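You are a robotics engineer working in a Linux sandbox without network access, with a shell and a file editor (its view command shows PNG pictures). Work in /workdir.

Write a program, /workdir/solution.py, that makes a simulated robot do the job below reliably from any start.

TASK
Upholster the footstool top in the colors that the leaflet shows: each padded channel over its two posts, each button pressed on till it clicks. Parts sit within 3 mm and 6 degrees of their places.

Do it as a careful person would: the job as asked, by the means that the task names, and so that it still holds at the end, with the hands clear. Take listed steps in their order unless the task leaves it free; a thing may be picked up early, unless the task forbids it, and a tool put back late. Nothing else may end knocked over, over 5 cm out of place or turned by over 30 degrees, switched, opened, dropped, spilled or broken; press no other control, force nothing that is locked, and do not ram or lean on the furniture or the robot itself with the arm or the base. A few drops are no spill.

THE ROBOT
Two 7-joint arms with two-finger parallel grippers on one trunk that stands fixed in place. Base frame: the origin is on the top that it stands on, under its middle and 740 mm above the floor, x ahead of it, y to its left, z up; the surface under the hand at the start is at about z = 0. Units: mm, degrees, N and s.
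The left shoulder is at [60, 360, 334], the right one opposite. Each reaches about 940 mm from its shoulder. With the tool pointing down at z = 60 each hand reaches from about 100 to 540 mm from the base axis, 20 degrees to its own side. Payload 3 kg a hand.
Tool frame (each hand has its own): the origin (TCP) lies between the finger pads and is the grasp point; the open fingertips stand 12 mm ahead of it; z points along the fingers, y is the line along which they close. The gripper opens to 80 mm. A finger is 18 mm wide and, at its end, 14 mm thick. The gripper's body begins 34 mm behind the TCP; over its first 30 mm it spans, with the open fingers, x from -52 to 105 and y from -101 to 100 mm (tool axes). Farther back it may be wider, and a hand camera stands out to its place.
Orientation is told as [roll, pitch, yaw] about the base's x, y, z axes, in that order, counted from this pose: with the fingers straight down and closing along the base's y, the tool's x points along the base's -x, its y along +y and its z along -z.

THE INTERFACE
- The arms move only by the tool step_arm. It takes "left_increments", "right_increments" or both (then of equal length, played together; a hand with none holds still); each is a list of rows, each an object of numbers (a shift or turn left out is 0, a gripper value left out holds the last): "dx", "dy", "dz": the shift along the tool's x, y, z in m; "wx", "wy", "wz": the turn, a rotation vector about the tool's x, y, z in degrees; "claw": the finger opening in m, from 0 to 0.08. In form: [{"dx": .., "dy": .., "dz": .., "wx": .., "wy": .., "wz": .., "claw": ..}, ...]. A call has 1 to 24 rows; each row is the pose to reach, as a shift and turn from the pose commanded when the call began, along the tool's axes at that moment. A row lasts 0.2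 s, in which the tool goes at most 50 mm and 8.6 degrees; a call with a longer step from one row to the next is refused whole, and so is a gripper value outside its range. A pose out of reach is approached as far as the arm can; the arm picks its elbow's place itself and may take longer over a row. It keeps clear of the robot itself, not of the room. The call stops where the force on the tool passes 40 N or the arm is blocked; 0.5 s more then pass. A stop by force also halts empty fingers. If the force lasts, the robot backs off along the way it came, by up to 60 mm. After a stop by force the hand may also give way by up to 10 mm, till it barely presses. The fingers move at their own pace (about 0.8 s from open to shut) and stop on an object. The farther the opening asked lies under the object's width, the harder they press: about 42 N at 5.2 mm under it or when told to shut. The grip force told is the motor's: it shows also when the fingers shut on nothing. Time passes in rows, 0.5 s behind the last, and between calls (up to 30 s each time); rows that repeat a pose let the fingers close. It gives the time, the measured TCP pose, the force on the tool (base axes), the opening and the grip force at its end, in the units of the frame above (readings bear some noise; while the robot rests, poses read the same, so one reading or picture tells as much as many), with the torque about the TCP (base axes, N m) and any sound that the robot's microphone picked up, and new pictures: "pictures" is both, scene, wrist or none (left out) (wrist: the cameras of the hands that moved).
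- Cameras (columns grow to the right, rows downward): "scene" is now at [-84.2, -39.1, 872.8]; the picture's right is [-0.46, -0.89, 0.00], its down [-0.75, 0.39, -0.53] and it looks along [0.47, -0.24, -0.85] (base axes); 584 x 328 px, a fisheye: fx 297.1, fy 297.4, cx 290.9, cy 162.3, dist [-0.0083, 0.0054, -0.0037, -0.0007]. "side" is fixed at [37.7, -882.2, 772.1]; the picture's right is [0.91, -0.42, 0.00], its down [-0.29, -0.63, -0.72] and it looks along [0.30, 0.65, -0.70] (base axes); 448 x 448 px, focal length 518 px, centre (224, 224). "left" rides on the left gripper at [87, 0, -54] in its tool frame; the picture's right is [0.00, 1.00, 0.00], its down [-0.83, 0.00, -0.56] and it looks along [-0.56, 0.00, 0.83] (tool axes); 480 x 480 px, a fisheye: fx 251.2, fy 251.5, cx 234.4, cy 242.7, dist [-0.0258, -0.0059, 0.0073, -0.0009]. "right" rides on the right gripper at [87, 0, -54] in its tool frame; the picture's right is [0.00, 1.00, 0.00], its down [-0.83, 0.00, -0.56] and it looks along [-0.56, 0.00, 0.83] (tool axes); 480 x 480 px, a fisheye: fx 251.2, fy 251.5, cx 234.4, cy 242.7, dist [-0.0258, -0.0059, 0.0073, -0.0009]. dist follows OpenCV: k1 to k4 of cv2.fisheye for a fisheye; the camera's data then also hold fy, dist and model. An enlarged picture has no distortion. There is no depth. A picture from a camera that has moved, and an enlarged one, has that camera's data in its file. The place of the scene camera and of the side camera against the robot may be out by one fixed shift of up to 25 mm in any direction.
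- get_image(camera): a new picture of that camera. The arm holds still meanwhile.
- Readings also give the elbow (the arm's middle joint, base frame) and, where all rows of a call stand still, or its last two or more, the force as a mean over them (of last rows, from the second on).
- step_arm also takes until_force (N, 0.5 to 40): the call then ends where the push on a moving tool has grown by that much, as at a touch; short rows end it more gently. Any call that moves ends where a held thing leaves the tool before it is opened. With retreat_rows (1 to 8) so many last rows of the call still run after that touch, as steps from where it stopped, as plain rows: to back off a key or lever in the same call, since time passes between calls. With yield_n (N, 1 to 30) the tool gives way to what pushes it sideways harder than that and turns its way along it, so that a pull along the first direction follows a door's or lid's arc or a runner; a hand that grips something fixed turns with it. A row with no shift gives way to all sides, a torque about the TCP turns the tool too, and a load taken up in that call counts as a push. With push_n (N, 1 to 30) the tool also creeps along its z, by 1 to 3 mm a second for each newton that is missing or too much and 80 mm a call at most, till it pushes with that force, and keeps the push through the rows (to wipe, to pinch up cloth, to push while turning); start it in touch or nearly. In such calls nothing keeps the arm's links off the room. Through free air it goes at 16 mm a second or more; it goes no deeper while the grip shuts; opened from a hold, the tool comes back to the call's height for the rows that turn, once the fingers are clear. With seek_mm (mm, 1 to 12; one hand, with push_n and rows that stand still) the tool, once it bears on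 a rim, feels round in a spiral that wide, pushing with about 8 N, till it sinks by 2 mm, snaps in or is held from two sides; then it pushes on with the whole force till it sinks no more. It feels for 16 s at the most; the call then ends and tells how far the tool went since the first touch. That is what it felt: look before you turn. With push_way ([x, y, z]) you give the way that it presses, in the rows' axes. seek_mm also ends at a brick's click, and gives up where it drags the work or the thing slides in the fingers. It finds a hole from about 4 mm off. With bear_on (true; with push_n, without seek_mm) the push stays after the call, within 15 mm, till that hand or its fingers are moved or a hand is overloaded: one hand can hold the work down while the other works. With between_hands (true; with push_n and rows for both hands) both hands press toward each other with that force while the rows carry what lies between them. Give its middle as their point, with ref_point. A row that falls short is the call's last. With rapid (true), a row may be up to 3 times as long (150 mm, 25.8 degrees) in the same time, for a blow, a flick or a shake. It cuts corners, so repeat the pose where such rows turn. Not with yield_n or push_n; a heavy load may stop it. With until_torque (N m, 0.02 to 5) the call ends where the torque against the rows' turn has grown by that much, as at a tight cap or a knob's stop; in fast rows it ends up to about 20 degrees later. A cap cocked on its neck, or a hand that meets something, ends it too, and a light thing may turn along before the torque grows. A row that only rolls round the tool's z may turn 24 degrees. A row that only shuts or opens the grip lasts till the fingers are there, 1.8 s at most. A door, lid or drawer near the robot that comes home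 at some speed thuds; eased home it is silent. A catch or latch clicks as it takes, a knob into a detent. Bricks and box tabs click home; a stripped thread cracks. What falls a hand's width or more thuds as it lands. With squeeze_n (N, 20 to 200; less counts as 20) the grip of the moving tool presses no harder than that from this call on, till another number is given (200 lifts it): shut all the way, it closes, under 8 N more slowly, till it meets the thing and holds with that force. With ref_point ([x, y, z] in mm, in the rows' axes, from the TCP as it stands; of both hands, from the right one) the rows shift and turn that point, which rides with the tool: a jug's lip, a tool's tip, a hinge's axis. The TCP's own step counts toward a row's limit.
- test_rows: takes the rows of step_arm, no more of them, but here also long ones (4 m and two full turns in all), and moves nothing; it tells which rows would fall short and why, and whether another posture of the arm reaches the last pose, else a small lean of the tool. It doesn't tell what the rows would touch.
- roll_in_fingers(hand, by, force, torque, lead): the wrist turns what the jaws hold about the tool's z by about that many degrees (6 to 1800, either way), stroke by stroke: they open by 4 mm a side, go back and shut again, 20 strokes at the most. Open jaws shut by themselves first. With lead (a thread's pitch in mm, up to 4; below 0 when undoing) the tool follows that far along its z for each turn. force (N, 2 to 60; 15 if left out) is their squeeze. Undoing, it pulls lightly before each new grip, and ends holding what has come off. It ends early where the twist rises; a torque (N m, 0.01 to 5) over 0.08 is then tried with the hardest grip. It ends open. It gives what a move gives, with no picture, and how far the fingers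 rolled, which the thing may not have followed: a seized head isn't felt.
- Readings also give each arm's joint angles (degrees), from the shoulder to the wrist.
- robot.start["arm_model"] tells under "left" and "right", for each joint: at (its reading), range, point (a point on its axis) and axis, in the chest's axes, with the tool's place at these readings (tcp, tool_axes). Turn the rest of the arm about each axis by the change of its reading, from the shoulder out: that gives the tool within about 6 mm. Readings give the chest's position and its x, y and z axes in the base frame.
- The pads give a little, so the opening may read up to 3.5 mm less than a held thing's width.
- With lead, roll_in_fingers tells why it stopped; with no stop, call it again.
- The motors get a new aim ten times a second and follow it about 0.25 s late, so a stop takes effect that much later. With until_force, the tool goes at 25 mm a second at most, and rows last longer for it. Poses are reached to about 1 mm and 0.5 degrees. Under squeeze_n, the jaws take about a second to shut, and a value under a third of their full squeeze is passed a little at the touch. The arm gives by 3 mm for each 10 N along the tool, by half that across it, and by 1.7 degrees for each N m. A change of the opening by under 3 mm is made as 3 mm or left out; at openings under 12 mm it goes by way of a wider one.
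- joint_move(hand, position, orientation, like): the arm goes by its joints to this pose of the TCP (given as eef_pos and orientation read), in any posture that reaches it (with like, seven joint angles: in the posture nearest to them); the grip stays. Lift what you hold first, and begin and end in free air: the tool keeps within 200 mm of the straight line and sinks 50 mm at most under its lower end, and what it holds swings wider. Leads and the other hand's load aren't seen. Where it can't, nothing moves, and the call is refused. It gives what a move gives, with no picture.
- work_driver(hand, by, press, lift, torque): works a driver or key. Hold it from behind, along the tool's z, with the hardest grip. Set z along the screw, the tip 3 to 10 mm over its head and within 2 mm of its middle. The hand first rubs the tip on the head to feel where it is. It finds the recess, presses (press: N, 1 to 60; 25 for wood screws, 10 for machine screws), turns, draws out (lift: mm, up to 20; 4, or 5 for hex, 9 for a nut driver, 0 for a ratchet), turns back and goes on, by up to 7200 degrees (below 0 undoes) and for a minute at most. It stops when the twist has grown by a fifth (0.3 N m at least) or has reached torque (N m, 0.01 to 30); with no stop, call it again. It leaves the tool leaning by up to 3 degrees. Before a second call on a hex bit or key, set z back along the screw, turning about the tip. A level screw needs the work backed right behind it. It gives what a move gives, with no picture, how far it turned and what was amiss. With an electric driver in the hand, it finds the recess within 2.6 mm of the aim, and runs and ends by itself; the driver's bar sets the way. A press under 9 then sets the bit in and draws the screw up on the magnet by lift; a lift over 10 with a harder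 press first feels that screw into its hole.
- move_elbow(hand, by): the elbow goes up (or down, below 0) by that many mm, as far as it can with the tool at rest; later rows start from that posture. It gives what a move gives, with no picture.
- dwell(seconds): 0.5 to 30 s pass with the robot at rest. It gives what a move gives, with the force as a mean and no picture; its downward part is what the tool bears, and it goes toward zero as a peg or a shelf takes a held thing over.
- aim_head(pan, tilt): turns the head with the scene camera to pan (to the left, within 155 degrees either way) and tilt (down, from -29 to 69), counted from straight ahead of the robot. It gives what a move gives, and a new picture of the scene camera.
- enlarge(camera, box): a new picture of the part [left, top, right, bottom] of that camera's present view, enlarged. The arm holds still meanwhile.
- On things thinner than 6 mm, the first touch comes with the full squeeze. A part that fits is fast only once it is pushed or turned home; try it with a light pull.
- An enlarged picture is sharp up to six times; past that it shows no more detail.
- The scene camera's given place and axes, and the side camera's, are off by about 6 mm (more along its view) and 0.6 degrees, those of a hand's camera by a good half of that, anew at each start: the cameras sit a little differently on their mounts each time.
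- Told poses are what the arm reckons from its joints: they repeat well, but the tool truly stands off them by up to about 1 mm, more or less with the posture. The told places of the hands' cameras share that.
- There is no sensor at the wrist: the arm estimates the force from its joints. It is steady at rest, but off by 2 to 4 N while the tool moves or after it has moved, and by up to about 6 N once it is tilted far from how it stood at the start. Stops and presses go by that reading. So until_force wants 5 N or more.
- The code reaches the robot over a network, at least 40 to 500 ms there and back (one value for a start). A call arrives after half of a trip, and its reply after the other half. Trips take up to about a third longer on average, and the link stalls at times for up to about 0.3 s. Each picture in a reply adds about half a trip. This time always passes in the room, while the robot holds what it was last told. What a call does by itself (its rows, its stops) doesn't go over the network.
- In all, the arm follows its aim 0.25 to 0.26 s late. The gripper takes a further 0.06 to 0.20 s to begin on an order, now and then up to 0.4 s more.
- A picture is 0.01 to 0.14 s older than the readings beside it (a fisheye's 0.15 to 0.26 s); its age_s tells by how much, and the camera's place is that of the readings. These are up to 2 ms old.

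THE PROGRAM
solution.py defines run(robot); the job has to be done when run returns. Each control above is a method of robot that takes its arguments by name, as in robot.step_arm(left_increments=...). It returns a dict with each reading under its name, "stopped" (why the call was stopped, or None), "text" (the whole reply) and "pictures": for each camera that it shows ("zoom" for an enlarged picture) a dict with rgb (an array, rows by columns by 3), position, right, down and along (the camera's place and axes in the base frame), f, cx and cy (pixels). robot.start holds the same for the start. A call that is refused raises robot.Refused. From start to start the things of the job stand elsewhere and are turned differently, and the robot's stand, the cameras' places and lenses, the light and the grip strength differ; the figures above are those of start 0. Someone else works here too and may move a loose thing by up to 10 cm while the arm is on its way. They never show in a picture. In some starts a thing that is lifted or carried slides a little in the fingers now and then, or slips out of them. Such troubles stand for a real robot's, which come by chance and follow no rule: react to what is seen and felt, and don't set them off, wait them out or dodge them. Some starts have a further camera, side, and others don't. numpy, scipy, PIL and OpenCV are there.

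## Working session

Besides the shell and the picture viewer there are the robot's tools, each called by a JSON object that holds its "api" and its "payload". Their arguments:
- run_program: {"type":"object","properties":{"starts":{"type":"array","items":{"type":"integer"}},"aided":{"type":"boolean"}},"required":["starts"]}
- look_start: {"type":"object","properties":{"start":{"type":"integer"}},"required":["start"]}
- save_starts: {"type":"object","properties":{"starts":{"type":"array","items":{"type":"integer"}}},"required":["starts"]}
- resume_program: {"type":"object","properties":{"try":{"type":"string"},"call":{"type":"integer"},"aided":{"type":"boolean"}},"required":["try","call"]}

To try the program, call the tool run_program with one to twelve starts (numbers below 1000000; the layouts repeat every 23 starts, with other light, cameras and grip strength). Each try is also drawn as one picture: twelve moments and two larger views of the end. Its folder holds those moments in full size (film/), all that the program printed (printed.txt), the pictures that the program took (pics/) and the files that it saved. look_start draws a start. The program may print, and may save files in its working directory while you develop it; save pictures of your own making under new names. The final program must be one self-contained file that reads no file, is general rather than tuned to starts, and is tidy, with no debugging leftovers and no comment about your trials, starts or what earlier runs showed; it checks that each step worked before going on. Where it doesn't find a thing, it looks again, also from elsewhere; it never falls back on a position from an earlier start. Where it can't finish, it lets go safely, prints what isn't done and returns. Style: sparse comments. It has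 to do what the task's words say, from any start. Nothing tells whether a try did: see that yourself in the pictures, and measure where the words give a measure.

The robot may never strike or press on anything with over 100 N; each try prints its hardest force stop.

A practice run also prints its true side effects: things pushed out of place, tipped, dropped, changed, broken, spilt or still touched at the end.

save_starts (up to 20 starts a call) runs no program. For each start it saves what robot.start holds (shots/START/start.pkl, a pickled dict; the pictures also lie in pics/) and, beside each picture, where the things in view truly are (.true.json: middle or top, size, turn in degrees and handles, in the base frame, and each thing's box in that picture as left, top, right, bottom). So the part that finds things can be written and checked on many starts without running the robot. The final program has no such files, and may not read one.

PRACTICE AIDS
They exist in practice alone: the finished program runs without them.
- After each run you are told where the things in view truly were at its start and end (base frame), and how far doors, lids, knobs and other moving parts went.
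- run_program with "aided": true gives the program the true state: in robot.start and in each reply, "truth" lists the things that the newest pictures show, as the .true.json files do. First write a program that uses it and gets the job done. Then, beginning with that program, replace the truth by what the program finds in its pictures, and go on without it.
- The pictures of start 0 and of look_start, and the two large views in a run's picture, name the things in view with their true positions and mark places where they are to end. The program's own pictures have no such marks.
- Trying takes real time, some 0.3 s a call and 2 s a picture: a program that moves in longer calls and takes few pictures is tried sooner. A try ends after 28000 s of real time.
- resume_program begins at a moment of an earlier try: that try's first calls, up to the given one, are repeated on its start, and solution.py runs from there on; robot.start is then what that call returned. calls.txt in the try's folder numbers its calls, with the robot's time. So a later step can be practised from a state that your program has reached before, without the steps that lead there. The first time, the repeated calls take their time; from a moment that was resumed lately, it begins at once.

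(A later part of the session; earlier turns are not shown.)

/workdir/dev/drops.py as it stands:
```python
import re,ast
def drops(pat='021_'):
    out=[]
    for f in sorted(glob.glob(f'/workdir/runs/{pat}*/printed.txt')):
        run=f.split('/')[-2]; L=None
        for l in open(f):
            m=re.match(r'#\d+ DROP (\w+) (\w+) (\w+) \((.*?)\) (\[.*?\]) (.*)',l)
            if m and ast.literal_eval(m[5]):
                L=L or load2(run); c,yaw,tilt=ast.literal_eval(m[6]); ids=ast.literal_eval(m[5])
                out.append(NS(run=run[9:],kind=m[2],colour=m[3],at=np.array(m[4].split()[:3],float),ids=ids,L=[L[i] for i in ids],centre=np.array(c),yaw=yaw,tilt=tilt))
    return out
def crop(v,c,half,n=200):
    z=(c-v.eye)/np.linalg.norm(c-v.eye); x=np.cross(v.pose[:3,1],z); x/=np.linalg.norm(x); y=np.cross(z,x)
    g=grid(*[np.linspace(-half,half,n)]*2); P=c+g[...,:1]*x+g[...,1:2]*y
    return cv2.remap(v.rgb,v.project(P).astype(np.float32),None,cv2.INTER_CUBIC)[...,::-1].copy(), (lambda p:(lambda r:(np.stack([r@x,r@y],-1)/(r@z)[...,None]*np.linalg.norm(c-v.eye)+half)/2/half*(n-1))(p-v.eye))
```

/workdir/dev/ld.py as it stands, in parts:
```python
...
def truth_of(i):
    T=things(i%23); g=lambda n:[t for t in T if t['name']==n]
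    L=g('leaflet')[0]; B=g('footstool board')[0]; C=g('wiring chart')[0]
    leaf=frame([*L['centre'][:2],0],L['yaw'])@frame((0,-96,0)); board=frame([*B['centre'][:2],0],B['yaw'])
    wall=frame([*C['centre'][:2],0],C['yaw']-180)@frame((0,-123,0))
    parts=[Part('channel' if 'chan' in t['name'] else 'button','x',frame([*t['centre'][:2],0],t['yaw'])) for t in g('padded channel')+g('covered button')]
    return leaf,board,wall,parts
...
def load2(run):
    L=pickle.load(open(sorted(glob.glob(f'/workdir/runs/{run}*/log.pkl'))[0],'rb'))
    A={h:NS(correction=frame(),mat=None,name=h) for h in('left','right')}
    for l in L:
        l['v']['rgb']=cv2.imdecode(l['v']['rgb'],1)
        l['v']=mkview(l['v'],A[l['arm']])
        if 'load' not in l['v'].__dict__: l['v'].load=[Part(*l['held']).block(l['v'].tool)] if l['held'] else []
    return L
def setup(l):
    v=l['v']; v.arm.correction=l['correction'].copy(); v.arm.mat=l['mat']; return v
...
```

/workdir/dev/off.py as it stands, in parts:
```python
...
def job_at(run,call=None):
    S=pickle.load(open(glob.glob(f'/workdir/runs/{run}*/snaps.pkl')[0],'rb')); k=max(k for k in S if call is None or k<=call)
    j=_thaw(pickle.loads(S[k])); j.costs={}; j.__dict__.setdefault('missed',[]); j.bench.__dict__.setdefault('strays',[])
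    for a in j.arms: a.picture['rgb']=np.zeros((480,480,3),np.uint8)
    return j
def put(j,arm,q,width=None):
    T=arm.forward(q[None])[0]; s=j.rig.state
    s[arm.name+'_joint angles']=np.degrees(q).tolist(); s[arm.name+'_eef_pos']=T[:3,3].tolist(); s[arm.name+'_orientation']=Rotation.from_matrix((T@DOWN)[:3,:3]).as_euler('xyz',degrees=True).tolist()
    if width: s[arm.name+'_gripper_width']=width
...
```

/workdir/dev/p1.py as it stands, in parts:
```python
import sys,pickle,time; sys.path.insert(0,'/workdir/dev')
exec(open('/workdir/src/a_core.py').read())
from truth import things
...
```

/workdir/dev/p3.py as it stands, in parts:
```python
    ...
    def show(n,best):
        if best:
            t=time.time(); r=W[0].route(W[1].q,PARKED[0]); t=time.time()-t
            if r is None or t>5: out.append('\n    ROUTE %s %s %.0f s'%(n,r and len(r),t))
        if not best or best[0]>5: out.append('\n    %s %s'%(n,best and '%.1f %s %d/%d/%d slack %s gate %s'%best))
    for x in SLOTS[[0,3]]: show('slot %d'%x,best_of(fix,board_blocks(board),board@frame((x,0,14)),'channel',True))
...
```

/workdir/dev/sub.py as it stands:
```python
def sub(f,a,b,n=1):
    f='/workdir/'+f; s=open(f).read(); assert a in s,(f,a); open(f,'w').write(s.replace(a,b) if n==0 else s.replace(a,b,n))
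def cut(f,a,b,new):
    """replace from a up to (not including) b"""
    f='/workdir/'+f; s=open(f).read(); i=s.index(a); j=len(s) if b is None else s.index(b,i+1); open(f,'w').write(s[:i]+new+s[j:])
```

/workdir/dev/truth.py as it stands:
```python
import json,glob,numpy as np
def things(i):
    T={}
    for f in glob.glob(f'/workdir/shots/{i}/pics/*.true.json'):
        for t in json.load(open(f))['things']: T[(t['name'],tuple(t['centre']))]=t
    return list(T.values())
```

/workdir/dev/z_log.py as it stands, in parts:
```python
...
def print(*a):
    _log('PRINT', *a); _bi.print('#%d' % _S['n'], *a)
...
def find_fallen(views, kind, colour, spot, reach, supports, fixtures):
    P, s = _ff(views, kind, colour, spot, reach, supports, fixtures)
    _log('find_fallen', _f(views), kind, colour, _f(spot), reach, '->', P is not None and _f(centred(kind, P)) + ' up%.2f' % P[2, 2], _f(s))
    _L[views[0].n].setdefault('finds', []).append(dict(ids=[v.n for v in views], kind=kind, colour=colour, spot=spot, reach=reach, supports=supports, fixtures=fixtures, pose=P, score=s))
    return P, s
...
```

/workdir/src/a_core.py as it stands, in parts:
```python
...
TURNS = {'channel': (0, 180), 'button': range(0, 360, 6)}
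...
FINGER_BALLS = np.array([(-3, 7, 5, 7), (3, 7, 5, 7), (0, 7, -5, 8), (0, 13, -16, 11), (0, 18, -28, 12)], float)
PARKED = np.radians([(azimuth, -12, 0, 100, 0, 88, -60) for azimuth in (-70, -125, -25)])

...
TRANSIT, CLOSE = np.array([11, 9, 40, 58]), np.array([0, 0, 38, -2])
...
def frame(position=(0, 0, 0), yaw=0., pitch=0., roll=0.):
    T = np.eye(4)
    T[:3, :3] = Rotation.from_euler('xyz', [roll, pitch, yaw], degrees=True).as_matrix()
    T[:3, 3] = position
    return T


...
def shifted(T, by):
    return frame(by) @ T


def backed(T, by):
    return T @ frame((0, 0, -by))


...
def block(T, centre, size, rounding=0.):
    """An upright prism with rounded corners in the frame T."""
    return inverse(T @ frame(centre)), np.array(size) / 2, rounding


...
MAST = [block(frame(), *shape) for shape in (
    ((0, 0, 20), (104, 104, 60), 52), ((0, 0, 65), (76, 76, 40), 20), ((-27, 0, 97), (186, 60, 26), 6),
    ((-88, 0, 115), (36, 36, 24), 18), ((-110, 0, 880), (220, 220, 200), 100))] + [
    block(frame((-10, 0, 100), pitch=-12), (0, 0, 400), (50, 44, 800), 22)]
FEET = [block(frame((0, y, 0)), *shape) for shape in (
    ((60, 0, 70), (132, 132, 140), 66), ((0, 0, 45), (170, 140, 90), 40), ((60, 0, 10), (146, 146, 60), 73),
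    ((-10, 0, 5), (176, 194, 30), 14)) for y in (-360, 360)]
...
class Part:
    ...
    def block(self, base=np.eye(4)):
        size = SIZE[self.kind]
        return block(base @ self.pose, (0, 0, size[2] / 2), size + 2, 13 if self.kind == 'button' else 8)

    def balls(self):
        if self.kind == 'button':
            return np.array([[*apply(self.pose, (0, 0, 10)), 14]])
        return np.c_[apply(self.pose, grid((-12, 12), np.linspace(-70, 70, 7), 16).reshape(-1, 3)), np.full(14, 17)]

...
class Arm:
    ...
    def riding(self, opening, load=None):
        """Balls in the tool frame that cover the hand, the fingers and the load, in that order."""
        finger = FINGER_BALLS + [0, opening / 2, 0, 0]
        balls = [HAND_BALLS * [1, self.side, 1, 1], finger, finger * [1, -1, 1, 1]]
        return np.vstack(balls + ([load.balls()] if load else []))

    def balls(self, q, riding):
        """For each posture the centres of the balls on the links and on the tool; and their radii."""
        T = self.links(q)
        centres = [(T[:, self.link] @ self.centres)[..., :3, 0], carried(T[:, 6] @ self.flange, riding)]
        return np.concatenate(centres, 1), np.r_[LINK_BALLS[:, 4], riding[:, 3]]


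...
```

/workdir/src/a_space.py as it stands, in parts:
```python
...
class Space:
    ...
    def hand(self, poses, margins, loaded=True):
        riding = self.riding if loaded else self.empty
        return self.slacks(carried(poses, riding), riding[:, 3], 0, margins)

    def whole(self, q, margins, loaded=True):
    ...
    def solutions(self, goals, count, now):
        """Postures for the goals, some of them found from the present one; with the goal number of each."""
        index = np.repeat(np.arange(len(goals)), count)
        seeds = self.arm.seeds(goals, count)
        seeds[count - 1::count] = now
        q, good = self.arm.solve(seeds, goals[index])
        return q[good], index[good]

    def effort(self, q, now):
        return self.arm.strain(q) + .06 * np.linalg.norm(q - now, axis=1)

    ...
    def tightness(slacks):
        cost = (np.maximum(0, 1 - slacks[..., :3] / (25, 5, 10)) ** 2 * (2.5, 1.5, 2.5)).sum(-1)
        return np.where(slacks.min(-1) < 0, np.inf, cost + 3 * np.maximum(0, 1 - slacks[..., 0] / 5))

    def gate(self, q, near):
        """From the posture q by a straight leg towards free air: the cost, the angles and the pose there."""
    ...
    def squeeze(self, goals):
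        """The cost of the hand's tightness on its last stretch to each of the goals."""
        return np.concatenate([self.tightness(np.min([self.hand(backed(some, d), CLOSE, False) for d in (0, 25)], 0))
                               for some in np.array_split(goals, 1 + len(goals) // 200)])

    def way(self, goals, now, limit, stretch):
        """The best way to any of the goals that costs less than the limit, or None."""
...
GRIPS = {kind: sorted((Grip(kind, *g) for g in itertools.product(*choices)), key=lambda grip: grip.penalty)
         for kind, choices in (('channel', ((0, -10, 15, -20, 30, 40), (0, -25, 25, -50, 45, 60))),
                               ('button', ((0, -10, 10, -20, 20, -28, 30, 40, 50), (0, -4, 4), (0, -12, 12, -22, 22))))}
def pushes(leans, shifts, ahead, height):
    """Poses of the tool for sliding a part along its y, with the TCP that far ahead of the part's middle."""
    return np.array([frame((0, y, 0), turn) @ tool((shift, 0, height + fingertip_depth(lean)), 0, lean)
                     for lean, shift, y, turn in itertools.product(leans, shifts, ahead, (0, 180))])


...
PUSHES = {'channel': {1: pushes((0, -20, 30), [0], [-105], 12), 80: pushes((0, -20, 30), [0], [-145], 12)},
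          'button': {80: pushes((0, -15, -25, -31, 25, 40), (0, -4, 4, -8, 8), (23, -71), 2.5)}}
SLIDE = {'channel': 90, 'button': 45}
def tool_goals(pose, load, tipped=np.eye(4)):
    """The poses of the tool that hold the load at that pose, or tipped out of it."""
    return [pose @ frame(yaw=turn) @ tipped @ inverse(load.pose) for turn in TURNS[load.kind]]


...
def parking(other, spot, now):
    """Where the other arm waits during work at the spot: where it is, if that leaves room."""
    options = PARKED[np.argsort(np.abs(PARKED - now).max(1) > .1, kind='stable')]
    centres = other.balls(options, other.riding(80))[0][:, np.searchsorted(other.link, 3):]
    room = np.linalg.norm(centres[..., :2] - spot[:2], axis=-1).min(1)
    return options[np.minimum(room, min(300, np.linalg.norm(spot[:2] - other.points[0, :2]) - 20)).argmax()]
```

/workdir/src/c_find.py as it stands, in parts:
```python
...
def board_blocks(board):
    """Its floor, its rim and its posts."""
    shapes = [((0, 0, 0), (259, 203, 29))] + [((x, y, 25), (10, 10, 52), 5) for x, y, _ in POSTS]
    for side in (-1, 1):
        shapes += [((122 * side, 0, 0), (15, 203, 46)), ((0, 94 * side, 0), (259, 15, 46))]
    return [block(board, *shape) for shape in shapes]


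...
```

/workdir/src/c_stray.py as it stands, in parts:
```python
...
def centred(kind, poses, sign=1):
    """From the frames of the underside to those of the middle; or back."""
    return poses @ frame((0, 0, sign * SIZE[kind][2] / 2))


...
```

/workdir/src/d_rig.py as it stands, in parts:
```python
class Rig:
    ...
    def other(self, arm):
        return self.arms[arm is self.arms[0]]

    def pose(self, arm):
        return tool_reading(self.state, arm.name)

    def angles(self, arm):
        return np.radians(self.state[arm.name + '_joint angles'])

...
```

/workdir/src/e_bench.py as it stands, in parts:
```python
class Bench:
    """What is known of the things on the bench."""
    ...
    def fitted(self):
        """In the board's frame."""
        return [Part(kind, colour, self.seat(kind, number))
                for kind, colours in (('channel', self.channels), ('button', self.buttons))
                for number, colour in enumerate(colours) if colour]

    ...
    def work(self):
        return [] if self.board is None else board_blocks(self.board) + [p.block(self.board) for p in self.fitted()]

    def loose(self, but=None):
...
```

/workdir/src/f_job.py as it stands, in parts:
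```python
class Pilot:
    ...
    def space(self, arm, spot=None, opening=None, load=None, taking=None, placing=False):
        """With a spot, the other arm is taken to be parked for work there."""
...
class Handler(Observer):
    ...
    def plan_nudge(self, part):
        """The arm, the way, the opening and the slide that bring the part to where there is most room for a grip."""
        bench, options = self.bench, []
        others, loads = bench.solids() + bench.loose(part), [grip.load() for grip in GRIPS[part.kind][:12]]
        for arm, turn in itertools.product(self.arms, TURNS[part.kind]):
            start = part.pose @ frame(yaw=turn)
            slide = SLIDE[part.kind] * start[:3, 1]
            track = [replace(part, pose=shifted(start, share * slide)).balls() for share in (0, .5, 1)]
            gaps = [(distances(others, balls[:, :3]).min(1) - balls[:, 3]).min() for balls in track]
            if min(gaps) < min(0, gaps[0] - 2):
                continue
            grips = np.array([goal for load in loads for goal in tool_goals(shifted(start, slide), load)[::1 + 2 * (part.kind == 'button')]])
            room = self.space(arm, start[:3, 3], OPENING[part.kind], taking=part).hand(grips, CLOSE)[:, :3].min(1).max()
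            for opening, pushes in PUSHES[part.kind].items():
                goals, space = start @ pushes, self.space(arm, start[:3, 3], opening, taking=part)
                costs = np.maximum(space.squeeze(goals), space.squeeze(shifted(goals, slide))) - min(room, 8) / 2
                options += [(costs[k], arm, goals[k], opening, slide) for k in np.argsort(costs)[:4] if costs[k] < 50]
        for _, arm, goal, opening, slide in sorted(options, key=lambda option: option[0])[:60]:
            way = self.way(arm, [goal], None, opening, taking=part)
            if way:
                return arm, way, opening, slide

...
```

```bash
cd /workdir && cat > dev/y8.py <<'EOF'
exec(open('/workdir/dev/off.py').read())
j=job_at('022_start115',1404); b=j.bench
part=[p for p in b.parts if p.colour=='teal'][0]; b.parts=[part]; j.barred=[]
part.pose=frame((169,-335,0))
P=list(itertools.product((0,-10,-15,-20,-25,-28,-31,25,40,50,60),(0,-4,4,-8,8),(23,-71),(0,180)))
U=pushes((0,-10,-15,-20,-25,-28,-31,25,40,50,60),(0,-4,4,-8,8),(23,-71),2.5)
for state in ('full','empty'):
  if state=='empty': b.channels,b.buttons=[None]*4,[None]*8
  for arm in j.arms:
    sp=j.space(arm,part.pose[:3,3],80,taking=part); res=[]
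    for turn in range(0,360,6):
        start=part.pose@frame(yaw=turn); slide=45*start[:3,1]; g=start@U
        s=np.min([sp.hand(backed(g,d),CLOSE,False) for d in (0,25)],0); e=sp.hand(shifted(g,slide),CLOSE,False)
        for k in np.argsort(-np.minimum(s,e).min(1))[:2]: res.append((min(s[k].min(),e[k].min()),turn,P[k],s[k].round(1),e[k].round(1),slide.round(),g[k]))
    res.sort(key=lambda r:-r[0]); print(state,arm.name)
    for r in res[:7]:
        w=j.way(arm,[r[6]],None,80,taking=part); print('  ',*r[1:6],w and round(w.cost,1))
EOF
export OMP_NUM_THREADS=1 OPENBLAS_NUM_THREADS=1; timeout 550 python3 dev/y8.py
```

```text
full left
   24 (-31, -4, -71, 180) [ 3.5 37.7 13.8  5.5] [-2.3 13.3 -1.9  5.5] [-18.  41.   0.] 4.1
   204 (-28, -8, 23, 0) [-2.5 11.1 -2.4  6.5] [ 9.2 40.5 15.4  6.5] [ 18. -41.   0.] None
   54 (40, 8, -71, 0) [ 6.2 30.7 11.7  6.7] [-2.5 10.7 -0.6  6.7] [-36.  26.   0.] 2.5
   30 (-25, -8, -71, 180) [14.9 43.9 11.1  6.4] [-2.5 13.6 -2.5  6.4] [-22.  39.   0.] 2.3
   30 (-28, -8, -71, 180) [ 9.2 43.7 13.4  6.5] [-2.6 12.8  0.6  6.5] [-22.  39.   0.] 1.9
   204 (-31, -4, 23, 0) [-1.8 11.5 -2.9  5.5] [ 3.5 36.6 13.7  5.5] [ 18. -41.   0.] None
   24 (-28, -8, -71, 180) [ 9.2 41.6 15.4  6.5] [-3.  12.9 -1.4  6.5] [-18.  41.   0.] 1.9
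full right
   24 (-31, -4, -71, 180) [ 3.5 37.7 13.8  5.5] [-2.3 13.3 -1.9  5.5] [-18.  41.   0.] None
   204 (-28, -8, 23, 0) [-2.5 11.1 -2.4  6.5] [ 9.2 40.5 15.4  6.5] [ 18. -41.   0.] None
   54 (40, 8, -71, 0) [ 6.2 30.7 11.7  6.7] [-2.5 10.7 -0.6  6.7] [-36.  26.   0.] 3.0
   30 (-25, -8, -71, 180) [14.9 43.9 11.1  6.4] [-2.5 13.6 -2.5  6.4] [-22.  39.   0.] None
   30 (-28, -8, -71, 180) [ 9.2 43.7 13.4  6.5] [-2.6 12.8  0.6  6.5] [-22.  39.   0.] None
   204 (-31, -4, 23, 0) [-1.8 11.5 -2.9  5.5] [ 3.5 36.6 13.7  5.5] [ 18. -41.   0.] None
   24 (-28, -8, -71, 180) [ 9.2 41.6 15.4  6.5] [-3.  12.9 -1.4  6.5] [-18.  41.   0.] None
empty left
   24 (-31, -8, -71, 180) [ 3.5 41.4 17.8  5.5] [ 3.5 12.1  1.9  5.5] [-18.  41.   0.] 3.5
   36 (50, 8, -71, 0) [ 7.3 32.2 26.7  6.6] [4.8 4.2 0.9 6.6] [-26.  36.   0.] 1.9
   204 (-31, -8, 23, 0) [ 3.1 10.5  0.9  5.5] [ 3.5 40.4 17.7  5.5] [ 18. -41.   0.] None
   42 (50, 4, -71, 0) [ 7.4 30.8 20.1  6.6] [0.7 6.2 0.4 6.6] [-30.  33.   0.] 1.9
   18 (-31, -8, -71, 180) [ 3.5 39.2 18.7  5.5] [ 3.5 12.6 -0.   5.5] [-14.  43.   0.] None
   216 (50, 8, 23, 180) [ 3.3  2.8 -0.7  6.6] [ 6.3 33.3 26.2  6.6] [ 26. -36.   0.] None
   198 (-31, -8, 23, 0) [ 3.5 10.9 -0.7  5.5] [ 3.5 38.4 17.   5.5] [ 14. -43.   0.] None
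empty right
   36 (50, 8, -71, 0) [ 7.3 32.2 26.7  6.6] [4.8 4.2 3.3 6.6] [-26.  36.   0.] 1.8
   24 (-31, -8, -71, 180) [ 3.5 41.4 17.8  5.5] [ 3.5 12.1  1.9  5.5] [-18.  41.   0.] None
   216 (50, 8, 23, 180) [3.3 2.8 1.6 6.6] [ 6.3 33.3 26.2  6.6] [ 26. -36.   0.] 6.2
   30 (50, 8, -71, 0) [ 8.8 36.1 28.7  6.6] [4.8 4.6 0.9 6.6] [-22.  39.   0.] 1.6
   204 (-31, -8, 23, 0) [ 3.1 10.5  0.9  5.5] [ 3.5 40.4 17.7  5.5] [ 18. -41.   0.] None
   42 (50, 4, -71, 0) [ 7.4 30.8 20.1  6.6] [0.7 6.2 2.8 6.6] [-30.  33.   0.] 1.9
   36 (50, 4, -71, 0) [ 8.7 34.2 22.8  6.6] [4.8 6.  0.1 6.6] [-26.  36.   0.] 1.7
```

```bash
cd /workdir && cat > dev/y9.py <<'EOF'
exec(open('/workdir/dev/off.py').read())
j=job_at('022_start115',1404); b=j.bench; j.barred=[]
for a in j.arms: put(j,a,PARKED[0],80)
for i in range(int(sys.argv[1]),23,2):
    b.leaflet,b.board,b.wall,parts=truth_of(i); j.costs={}; out=[]
    for kind in ('channel','button'):
        b.channels=['x']*4 if kind=='button' else ['x','x',None,None]; b.buttons=['x']*7+[None] if kind=='button' else [None]*8
        b.parts=[p for p in parts if kind=='channel' or p.kind=='button']
        for p in [p for p in b.parts if p.kind==kind]:
            best=None
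            for grip,arm in itertools.product(GRIPS[kind],j.arms):
                if best and grip.penalty+.3>best[0]: break
                load=grip.load(swept=False); w=j.way(arm,tool_goals(p.pose,load),load,grip.opening,(best[0] if best else 50)-grip.penalty,taking=p)
                if w: best=(w.cost+grip.penalty,arm.name,grip)
            if not best or best[0]>3.5: out.append('%s(%d,%d) %s'%(kind,*p.pose[:2,3],best and '%.1f %s %d/%d/%d'%(best[0],best[1],best[2].lean,best[2].shift,best[2].side)))
    print(i,out,flush=True)
EOF
export OMP_NUM_THREADS=1 OPENBLAS_NUM_THREADS=1; (timeout 560 python3 dev/y9.py 0 > v/o0.txt 2>&1 & timeout 560 python3 dev/y9.py 1 > v/o1.txt 2>&1; wait); sort -n v/o0.txt v/o1.txt
```

```text
0 ['button(169,-335) None']
1 []
2 []
3 []
4 []
5 ['button(135,263) 5.1 right -28/-4/22', 'button(44,-239) 6.1 right 50/4/-12']
6 ['channel(82,195) 4.7 left 40/45/0', 'button(226,340) 7.6 left 0/0/-12']
7 ['button(-59,54) 4.9 right 50/0/12']
8 []
9 []
10 ['button(187,316) 3.5 right -28/0/0']
11 []
12 []
13 ['button(314,336) 8.8 left -10/0/-22']
14 ['button(334,277) 6.0 left 0/-4/-12']
15 ['button(125,267) 7.1 left 50/4/-22']
16 []
17 []
18 []
19 []
20 []
21 []
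22 ['button(68,52) 3.6 left 40/0/0']
```

```bash
cd /workdir && cat > dev/y8.py <<'EOF'
exec(open('/workdir/dev/off.py').read())
j=job_at('022_start115',1404); b=j.bench
part=[p for p in b.parts if p.colour=='teal'][0]; b.parts=[part]; j.barred=[]
part.pose=frame((169,-335,0))
def work(self):
    out=board_blocks(self.board)
    for p in self.fitted():
        out+=[block(self.board@p.pose,(0,0,11),(55,171,24),10),block(self.board@p.pose,(0,0,16),(46,160,33),10)] if p.kind=='channel' else [p.block(self.board)]
    return out
Bench.work=work
A=((-25,-28,-31,-33,40,45,50,55,60),(-4,4,-8,8,-10,10),(23,25),(0,180))
P=list(itertools.product(*A)); U=pushes(*A[:3],2.5)
for arm in j.arms:
    sp=j.space(arm,part.pose[:3,3],80,taking=part); res=[]
    for turn in range(150,270,3):
        start=part.pose@frame(yaw=turn); slide=45*start[:3,1]; g=start@U
        s=np.min([sp.hand(backed(g,d),CLOSE,False) for d in (0,25)],0); e=sp.hand(shifted(g,slide),CLOSE,False)
        for k in np.argsort(-np.minimum(s,e).min(1))[:4]: res.append((min(s[k].min(),e[k].min()),turn,P[k],s[k].round(1),e[k].round(1),slide.round(),g[k]))
    res.sort(key=lambda r:-r[0]); print(arm.name)
    for r in res[:12]:
        w=j.way(arm,[r[6]],None,80,taking=part); q,_=sp.solutions(r[6][None],30,j.rig.angles(arm)); W=sp.whole(q,CLOSE,False) if len(q) else np.zeros((1,4))
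        print('  ',*r[1:6],w and round(w.cost,1),len(q),W[W.min(1).argmax()].round(1))
EOF
export OMP_NUM_THREADS=1 OPENBLAS_NUM_THREADS=1; timeout 550 python3 dev/y8.py
```

```text
left
   204 (-31, -8, 25, 0) [ 1.2 11.5  1.5  5.5] [ 3.5 41.1 17.7  5.5] [ 18. -41.   0.] None 27 [ 1.2 11.5  1.5  5.5]
   207 (-28, -10, 25, 0) [ 1.4 11.7  1.   6.5] [ 9.2 44.1 16.4  6.5] [ 20. -40.   0.] None 27 [ 1.4 11.7  1.   6.5]
   204 (-31, -8, 23, 0) [ 1.2 10.5  0.9  5.5] [ 3.5 40.4 17.7  5.5] [ 18. -41.   0.] None 27 [ 1.2 10.5  0.9  5.5]
   204 (-28, -10, 25, 0) [ 1.8 11.8  0.1  6.5] [ 9.2 43.1 17.4  6.5] [ 18. -41.   0.] None 29 [ 1.8 11.8  0.1  6.5]
   204 (-33, -4, 25, 0) [-0.3 12.1 -0.   1.7] [-0.3 37.3 15.3  1.7] [ 18. -41.   0.] None 25 [ -0.3  12.1 -15.2   1.7]
   207 (-33, -4, 25, 0) [-0.3 12.   0.9  1.7] [-0.3 38.4 14.2  1.7] [ 20. -40.   0.] None 28 [-0.3 12.   0.9  1.7]
   207 (-28, -10, 23, 0) [-0.4 10.2  0.3  6.5] [ 9.2 42.9 16.3  6.5] [ 20. -40.   0.] None 28 [-0.4 10.2  0.3  6.5]
   201 (-28, -10, 25, 0) [-0.7 12.1 -0.8  6.5] [ 9.2 42.  18.4  6.5] [ 16. -42.   0.] None 27 [-0.7 12.1 -0.8  6.5]
   207 (-28, -8, 25, 0) [ 2.3 12.3 -0.8  6.5] [ 9.2 42.3 14.4  6.5] [ 20. -40.   0.] None 26 [ 2.3 12.3 -0.8  6.5]
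   201 (-33, -4, 25, 0) [-0.3 12.2 -0.9  1.7] [-0.3 36.1 16.3  1.7] [ 16. -42.   0.] None 28 [-0.3 12.2 -6.4  1.7]
   180 (-33, -10, 25, 0) [-1.1 14.9 -1.3  1.7] [-0.3 33.8  4.5  1.7] [ -0. -45.   0.] None 23 [ -1.1  14.9 -42.5   1.7]
   201 (-28, -10, 23, 0) [-0.9 10.4 -1.4  6.5] [ 9.2 41.4 18.5  6.5] [ 16. -42.   0.] None 25 [-0.9 10.4 -1.4  6.5]
right
   204 (-31, -8, 25, 0) [ 1.2 11.5  1.5  5.5] [ 3.5 41.1 17.7  5.5] [ 18. -41.   0.] None 1 [ 1.2 11.5  1.5  5.5]
   207 (-28, -10, 25, 0) [ 1.4 11.7  1.   6.5] [ 9.2 44.1 16.4  6.5] [ 20. -40.   0.] None 2 [ 1.4 11.7  1.   6.5]
   204 (-31, -8, 23, 0) [ 1.2 10.5  0.9  5.5] [ 3.5 40.4 17.7  5.5] [ 18. -41.   0.] None 1 [ 1.2 10.5  0.9  5.5]
   204 (-28, -10, 25, 0) [ 1.8 11.8  0.1  6.5] [ 9.2 43.1 17.4  6.5] [ 18. -41.   0.] None 1 [ 1.8 11.8  0.1  6.5]
   204 (-33, -4, 25, 0) [-0.3 12.1 -0.   1.7] [-0.3 37.3 15.3  1.7] [ 18. -41.   0.] None 1 [-0.3 12.1 -0.   1.7]
   207 (-33, -4, 25, 0) [-0.3 12.   0.9  1.7] [-0.3 38.4 14.2  1.7] [ 20. -40.   0.] None 1 [-0.3 12.   0.9  1.7]
   207 (-28, -10, 23, 0) [-0.4 10.2  0.3  6.5] [ 9.2 42.9 16.3  6.5] [ 20. -40.   0.] None 2 [-0.4 10.2  0.3  6.5]
   201 (-28, -10, 25, 0) [-0.7 12.1 -0.8  6.5] [ 9.2 42.  18.4  6.5] [ 16. -42.   0.] None 1 [-0.7 12.1 -0.8  6.5]
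   207 (-28, -8, 25, 0) [ 2.3 12.3 -0.8  6.5] [ 9.2 42.3 14.4  6.5] [ 20. -40.   0.] None 1 [ 2.3 12.3 -0.8  6.5]
   201 (-33, -4, 25, 0) [-0.3 12.2 -0.9  1.7] [-0.3 36.1 16.3  1.7] [ 16. -42.   0.] None 1 [-0.3 12.2 -0.9  1.7]
   228 (45, 4, 25, 180) [-0.7  8.9 -1.2  6.7] [ 8.7 33.7 13.8  6.7] [ 33. -30.   0.] None 25 [-0.7  8.9 -1.2  6.7]
   180 (-33, -10, 25, 0) [-1.1 14.9 -1.3  1.7] [-0.3 33.8  4.5  1.7] [ -0. -45.   0.] None 2 [-1.1 14.9 -1.3  1.7]
```

```bash
cd /workdir && python3 - <<'EOF'
s=open('dev/y8.py').read()
s=s[:s.index("A=((")]+'''
arm=j.arms[0]; sp=j.space(arm,part.pose[:3,3],80,taking=part)
g=(part.pose@frame(yaw=204)@pushes([-31],[-8],[25],2.5))[0]
print(sp.squeeze(g[None]))
q,_=sp.solutions(g[None],30,j.rig.angles(arm)); c=sp.tightness(sp.whole(q,CLOSE,False)+1)+sp.effort(q,j.rig.angles(arm)); q=q[c.argmin()]; print(c.min(),np.degrees(q).round())
near=backed(g,25); print(sp.hand(near[None],CLOSE).round(1)); print(sp.gate(q,near)[0])
for a in sp.ASIDE[:12]:
    legs=np.array([shifted(near,a*s) for s in (.1,.3,.6,1)]); print(a.round(),sp.hand(legs,CLOSE).min(0).round(1),sp.hand(legs[-1:],TRANSIT).round(1))
print(j.way(arm,[g],None,80,taking=part))
'''
open('dev/y8.py','w').write(s)
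EOF
export OMP_NUM_THREADS=1 OPENBLAS_NUM_THREADS=1; timeout 550 python3 dev/y8.py
```

```text
[6.33883452]
inf [  66.   57.   12.   82.   32.   43. -108.]
[[ 6.5 20.1 13.7 26.9]]
inf
[ 0.  0. 15.] [ 7.6 20.7 13.7 28.4] [[  8.1  19.5  11.7 -18.1]]
[ 0.  0. 30.] [ 8.7 21.3 13.7 29.9] [[18.9 31.3 11.7 -3.1]]
[ 0.  0. 50.] [10.3 22.3 13.7 31.9] [[30.9 43.5 13.6 16.9]]
[ 0.  0. 75.] [12.4 23.7 13.7 34.4] [[51.3 43.5 13.7 41.9]]
[25.  0. 55.] [10.7 22.5 16.2 32.4] [[32.7 45.7 38.7 21.9]]
[18. 18. 55.] [ 9.7 21.  15.7 32.4] [[24.6 34.2 34.1 21.9]]
[ 0. 25. 55.] [ 9.4 20.5 14.  32.4] [[24.3 33.2 18.9 21.9]]
[-18.  18.  55.] [ 9.8 21.2  1.9 32.4] [[25.2 36.9 -0.1 21.9]]
[-25.   0.  55.] [10.8 22.7 -8.9 32.4] [[ 21.8  21.2 -10.9  21.9]]
[-18. -18.  55.] [11.8 24.2 -2.5 32.4] [[27.5 20.5 -4.5 21.9]]
[ -0. -25.  55.] [12.2 24.7 13.  32.4] [[44.1 35.4 13.6 21.9]]
[ 18. -18.  55.] [11.7 24.  15.3 32.4] [[45.1 54.4 30.8 21.9]]
None
```

```bash
cd /workdir && python3 - <<'EOF'
s=open('dev/y8.py').read()
s=s[:s.index("near=backed")]+'''
q,_=sp.solutions(g[None],30,j.rig.angles(arm)); W=sp.whole(q,CLOSE,False); print(np.c_[np.degrees(q),W,sp.tightness(W+1),sp.effort(q,j.rig.angles(arm))].round(1)[:12])
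print(np.degrees(j.rig.angles(j.arms[1])), np.degrees(parking(j.arms[1],part.pose[:3,3],j.rig.angles(j.arms[1]))), np.degrees(parking(j.arms[1],g[:3,3],j.rig.angles(j.arms[1]))))
'''
open('dev/y8.py','w').write('import numpy; numpy.set_printoptions(suppress=True,linewidth=200)\n'+s)
EOF
export OMP_NUM_THREADS=1 OPENBLAS_NUM_THREADS=1; timeout 550 python3 dev/y8.py
```

```text
[6.33883452]
inf [  66.   57.   12.   82.   32.   43. -108.]
[[  66.    57.3   11.7   81.5   31.8   42.8 -107.7    1.2   11.5  -50.6    5.5    inf    0.5]
 [  46.3   64.9   36.8   82.9   -2.9   38.6  -89.5    1.2   11.5  -19.2    5.5    inf    0.5]
 [  58.9   58.9   20.8   82.3   20.7   40.3 -102.2    1.2   11.5  -40.5    5.5    inf    0.5]
 [  47.7   63.9   34.9   82.9    0.1   38.5  -91.1    1.2   11.5  -22.2    5.5    inf    0.5]
 [  50.2   62.5   31.7   82.9    5.1   38.6  -93.9    1.2   11.5  -27.     5.5    inf    0.5]
 [  39.9   70.2   45.6   82.4  -17.9   39.9  -81.4    1.2   11.5   -4.     5.5    inf    0.7]
 [  62.3   58.    16.4   81.9   26.2   41.4 -105.     1.2   11.5  -44.6    5.5    inf    0.5]
 [  71.8   56.8    4.2   80.8   39.9   45.3 -111.4    1.2   11.5  -59.4    5.5    inf    0.5]
 [ 105.2   68.7  -45.4   77.7   84.9   69.5 -123.   -18.8   11.5  -82.1    5.5    inf    1.2]
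 [  45.    65.8   38.5   82.9   -5.9   38.7  -87.9    1.2   11.5  -16.2    5.5    inf    0.5]
 [  37.5   72.8   49.2   82.1  -24.2   41.   -78.1    1.2   11.5    1.5    5.5    5.2    0.8]
 [  44.2   66.4   39.6   82.8   -7.7   38.8  -86.9    1.2   11.5  -14.4    5.5    inf    0.6]]
[-99.1 -31.   -0.2 153.6  -1.1  56.1  35.6] [-70. -12.   0. 100.   0.  88. -60.] [-70. -12.   0. 100.   0.  88. -60.]
```

```bash
cd /workdir && python3 - <<'EOF'
exec(open('dev/sub.py').read())
sub('src/a_core.py',"for azimuth in (-70, -125, -25)])","for azimuth in (-70, -125, -25, -158)])")
cut('src/a_space.py',"    centres = other.balls(options","zzzz" if 0 else None,'''    centres = other.balls(options, other.riding(80))[0]
    room, (elbow, forearm) = np.linalg.norm(centres[..., :2] - spot[:2], axis=-1), np.searchsorted(other.link, (2, 3))
    enough = min(300, np.linalg.norm(spot[:2] - other.points[0, :2]) - 20)
    return options[(np.minimum(room[:, forearm:].min(1), enough) + np.minimum(room[:, :elbow].min(1), 110)).argmax()]
''')
sub('src/e_bench.py',"""        return [] if self.board is None else board_blocks(self.board) + [p.block(self.board) for p in self.fitted()]
""","""        if self.board is None:
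            return []
        layers = {'channel': (((0, 0, 11), (55, 171, 26), 10), ((0, 0, 16), (46, 160, 33), 10)),
                  'button': (((0, 0, 7), (28, 28, 16), 13),)}
        return board_blocks(self.board) + [block(self.board @ p.pose, *shape) for p in self.fitted() for shape in layers[p.kind]]
""")
sub('src/a_space.py',"pushes((0, -15, -25, -31, 25, 40), (0, -4, 4, -8, 8), (23, -71), 2.5)","pushes((0, -15, -28, -31, 25, 45), (0, -5, 5, -9, 9), (24.5, -71), 2.5)")
sub('src/f_job.py',"""        for arm, turn in itertools.product(self.arms, TURNS[part.kind]):
            start = part.pose @ frame(yaw=turn)""","""        for arm, turn in itertools.product(self.arms, range(0, 360, 180 if part.kind == 'channel' else 4)):
            start = part.pose @ frame(yaw=turn)""")
EOF
export OMP_NUM_THREADS=1 OPENBLAS_NUM_THREADS=1; timeout 550 python3 dev/y5.py
```

```text
--- (169, -335)
nudge left 7.6 lean-31 roll0 [  9. -24. -17.] [ 18. -41.   0.] [ 0.3 11.   2.3  5.5] 2.8s 5.8s
plan left Grip(kind='button', lean=-28, shift=-4, side=-12) 2.0 4.8s
--- (165, -350)
nudge left 7.0 lean-31 roll0 [  9. -24. -17.] [ 24. -38.   0.] [ 2.5 21.2  0.2  5.5] 1.8s 6.1s
plan right Grip(kind='button', lean=-20, shift=-4, side=12) 3.0 5.7s
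--- (150, -300)
no nudge 2.1s 4.4s
--- (160, -380)
no nudge 2.0s 6.3s
--- (-50, 50)
plan right Grip(kind='button', lean=50, shift=4, side=12) 2.2 2.8s
--- (110, -262)
no nudge 1.7s 4.1s
```

```bash
cd /workdir && cat > dev/w10.py <<'EOF'
exec(open('/workdir/dev/ld.py').read())
for run in sys.argv[1:]:
    L=load2(run)
    for l in L:
        for f in l.get('finds',[]):
            if f['kind']!='button': continue
            vs=[setup(L[n]) for n in f['ids']]
            for v in vs: v.__dict__.pop('clear',None)
            fx=MAST+FEET+f['fixtures'][len(MAST+FEET):]
            P,s=find_fallen(vs,'button',f['colour'],f['spot'],f['reach'],f['supports'],fx)
            ts=[t for n in f['ids'] for t in L[n]['truth'] or [] if 'button' in t['name']]
            if P is None: print(run[4:],f['ids'][0],'none'); continue
            c=centred('button',P)[:3,3]; t=min(ts,key=lambda t:np.linalg.norm(t['centre']-c)); e=np.linalg.norm(t['centre']-c)
            print(run[9:],f['ids'][0],f['colour'],f['reach'],'TRUE' if e<7 else 'false','%.2f (was %.2f) e%.1f tilt %d/%d'%(s,f['score'],e,np.degrees(np.arccos(P[2,2].clip(-1,1))),t['tilt']),flush=True)
EOF
export OMP_NUM_THREADS=1 OPENBLAS_NUM_THREADS=1; (timeout 560 python3 dev/w10.py 022_start115 022_start122 > v/o0.txt 2>&1 & timeout 560 python3 dev/w10.py 022_start120 022_start128 > v/o1.txt 2>&1; wait); cat v/o0.txt v/o1.txt > v/o.txt; for r in 160 24; do for k in TRUE false; do echo $r $k $(grep " $r $k" v/o.txt | awk '{print $6}' | sort -n | tr '\n' ' '); done; done; grep " 24 " v/o.txt | awk '$5=="false" || $6<.5'; grep " 24 TRUE" v/o.txt | awk '{split($11,a,"/"); d=a[1]-a[2]; if (d>20||d<-20) print}'
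```

```text
160 TRUE 0.42 0.43 0.43 0.44 0.45 0.46 0.47 0.47 0.47 0.49 0.50 0.50 0.50 0.51 0.51 0.51 0.52 0.52 0.53 0.53 0.53 0.54 0.54 0.54 0.54 0.55 0.55 0.56 0.57 0.57 0.58 0.59 0.59 0.60 0.60 0.61 0.61 0.62 0.62 0.63 0.64 0.65 0.66 0.70
160 false 0.04 0.05 0.05 0.05 0.06 0.06 0.06 0.06 0.06 0.06 0.06 0.06 0.06 0.07 0.07 0.07 0.07 0.08 0.08 0.08 0.09 0.21 0.23 0.24 0.28 0.28 0.29 0.30 0.30 0.30 0.31 0.32 0.32 0.35 0.35 0.35 0.35 0.36 0.38 0.39 0.40 0.40
24 TRUE 0.40 0.41 0.41 0.41 0.42 0.43 0.43 0.43 0.43 0.44 0.45 0.47 0.47 0.48 0.48 0.49 0.49 0.50 0.50 0.50 0.50 0.51 0.52 0.52 0.52 0.53 0.53 0.54 0.54 0.57 0.59 0.59 0.59 0.60 0.60 0.61 0.61 0.62 0.63 0.65 0.66 0.69 0.70 0.71 0.71 0.75
24 false 0.06 0.06 0.06 0.06 0.07 0.07 0.07 0.07 0.08 0.25 0.26 0.27 0.27 0.27 0.27 0.29 0.33 0.38 0.39
122 166 orange 24 TRUE 0.47 (was 0.45) e0.7 tilt 90/10
122 173 orange 24 TRUE 0.48 (was 0.49) e0.7 tilt 16/0
122 187 teal 24 TRUE 0.42 (was 0.43) e0.9 tilt 0/0
122 203 teal 24 TRUE 0.41 (was 0.36) e4.7 tilt 100/90
122 206 teal 24 TRUE 0.41 (was 0.37) e5.1 tilt 90/90
122 212 teal 24 false 0.06 (was 0.39) e360.4 tilt 100/0
122 218 teal 24 false 0.08 (was 0.36) e529.2 tilt 89/0
122 233 teal 24 TRUE 0.43 (was 0.39) e2.1 tilt 101/90
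122 240 teal 24 TRUE 0.48 (was 0.47) e0.4 tilt 100/0
120 125 orange 24 false 0.38 (was 0.39) e11.2 tilt 146/0
120 128 orange 24 TRUE 0.43 (was 0.35) e2.2 tilt 101/90
120 131 orange 24 false 0.07 (was 0.42) e45.6 tilt 90/0
120 134 orange 24 TRUE 0.40 (was 0.38) e2.3 tilt 90/90
120 137 orange 24 false 0.07 (was 0.38) e46.7 tilt 101/0
120 137 orange 24 false 0.27 (was 0.28) e20.8 tilt 89/0
120 140 orange 24 false 0.39 (was 0.36) e9.3 tilt 100/0
120 163 orange 24 TRUE 0.49 (was 0.50) e0.2 tilt 14/0
120 222 teal 24 TRUE 0.45 (was 0.45) e0.6 tilt 2/0
128 127 orange 24 TRUE 0.47 (was 0.47) e1.1 tilt 90/90
128 149 orange 24 TRUE 0.43 (was 0.42) e2.1 tilt 100/24
128 163 orange 24 TRUE 0.49 (was 0.49) e1.5 tilt 100/0
128 182 teal 24 TRUE 0.44 (was 0.70) e1.5 tilt 171/180
128 189 teal 24 TRUE 0.41 (was 0.34) e1.0 tilt 99/90
128 192 teal 24 false 0.27 (was 0.23) e13.3 tilt 146/0
128 204 teal 24 false 0.26 (was 0.24) e26.6 tilt 179/0
128 207 teal 24 false 0.29 (was 0.30) e26.9 tilt 89/0
128 210 teal 24 false 0.27 (was 0.23) e27.1 tilt 178/0
128 213 teal 24 false 0.06 (was 0.35) e151.6 tilt 89/0
128 216 teal 24 false 0.07 (was 0.35) e153.9 tilt 100/0
128 222 teal 24 TRUE 0.43 (was 0.37) e1.9 tilt 89/90
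128 228 teal 24 false 0.33 (was 0.23) e27.2 tilt 179/0
128 231 teal 24 false 0.25 (was 0.25) e27.3 tilt 178/0
128 234 teal 24 false 0.27 (was 0.26) e27.0 tilt 177/0
128 246 teal 24 false 0.06 (was 0.39) e235.8 tilt 89/0
128 249 teal 24 false 0.06 (was 0.31) e234.0 tilt 0/0
128 255 teal 24 false 0.07 (was 0.30) e149.1 tilt 100/0
122 106 cream 24 TRUE 0.59 (was 0.63) e3.0 tilt 159/180
122 166 orange 24 TRUE 0.47 (was 0.45) e0.7 tilt 90/10
122 240 teal 24 TRUE 0.48 (was 0.47) e0.4 tilt 100/0
128 149 orange 24 TRUE 0.43 (was 0.42) e2.1 tilt 100/24
128 163 orange 24 TRUE 0.49 (was 0.49) e1.5 tilt 100/0
```

```bash
cd /workdir; ls; ls src dev; wc -l src/*.py; cat build.sh; ls runs | tail -20
```

```text
build.sh
dev
pics
runs
shots
solution.py
src
src_bak1
start0
v
dev:
base0.py
c1.py
c2.py
cam.py
collect.py
collect2.py
collect3.py
collect4.py
collect5.py
collect6.py
crop.py
drops.py
g1.py
g2.py
g3.py
k1.py
kin0.py
ld.py
m1.py
m2.py
m3.py
off.py
p1.py
p2.py
p3.py
p4.py
p5.py
p6.py
resume.py
sub.py
t1.py
t2.py
t3.py
tr.sh
truth.py
u1.py
u2.py
u3.py
u4.py
u5.py
u6.py
u7.py
u8.py
u9.py
v1.py
v2.py
v3.py
w1.py
w10.py
w2.py
w3.py
w4.py
w5.py
w6.py
w7.py
w8.py
w9.py
x_cal.py
x_drag.py
x_drop.py
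x_inject.py
y1.py
y2.py
y3.py
y4.py
y5.py
y6.py
y7.py
y8.py
y9.py
z_log.py

src:
a_core.py
a_space.py
b_view.py
c_find.py
c_stray.py
d_rig.py
e_bench.py
f_job.py
   281 src/a_core.py
   234 src/a_space.py
   156 src/b_view.py
   370 src/c_find.py
   196 src/c_stray.py
   108 src/d_rig.py
   133 src/e_bench.py
   708 src/f_job.py
  2186 total
#!/bin/sh
cd /workdir; cat src/[a-y]_*.py > solution.py
case "$1" in final) ;; "") cat dev/z_log.py >> solution.py;; *) cat "$1" dev/z_log.py >> solution.py;; esac
python3 -c "import ast;ast.parse(open('solution.py').read())" && wc -l solution.py
020_start101
020_start93
020_start94
020_start95
020_start96
020_start97
020_start98
021_start102
021_start103
021_start104
021_start108
021_start109
022_start115
022_start120
022_start122
022_start128
023_start115
024_start115
025_start115
026_start115
```

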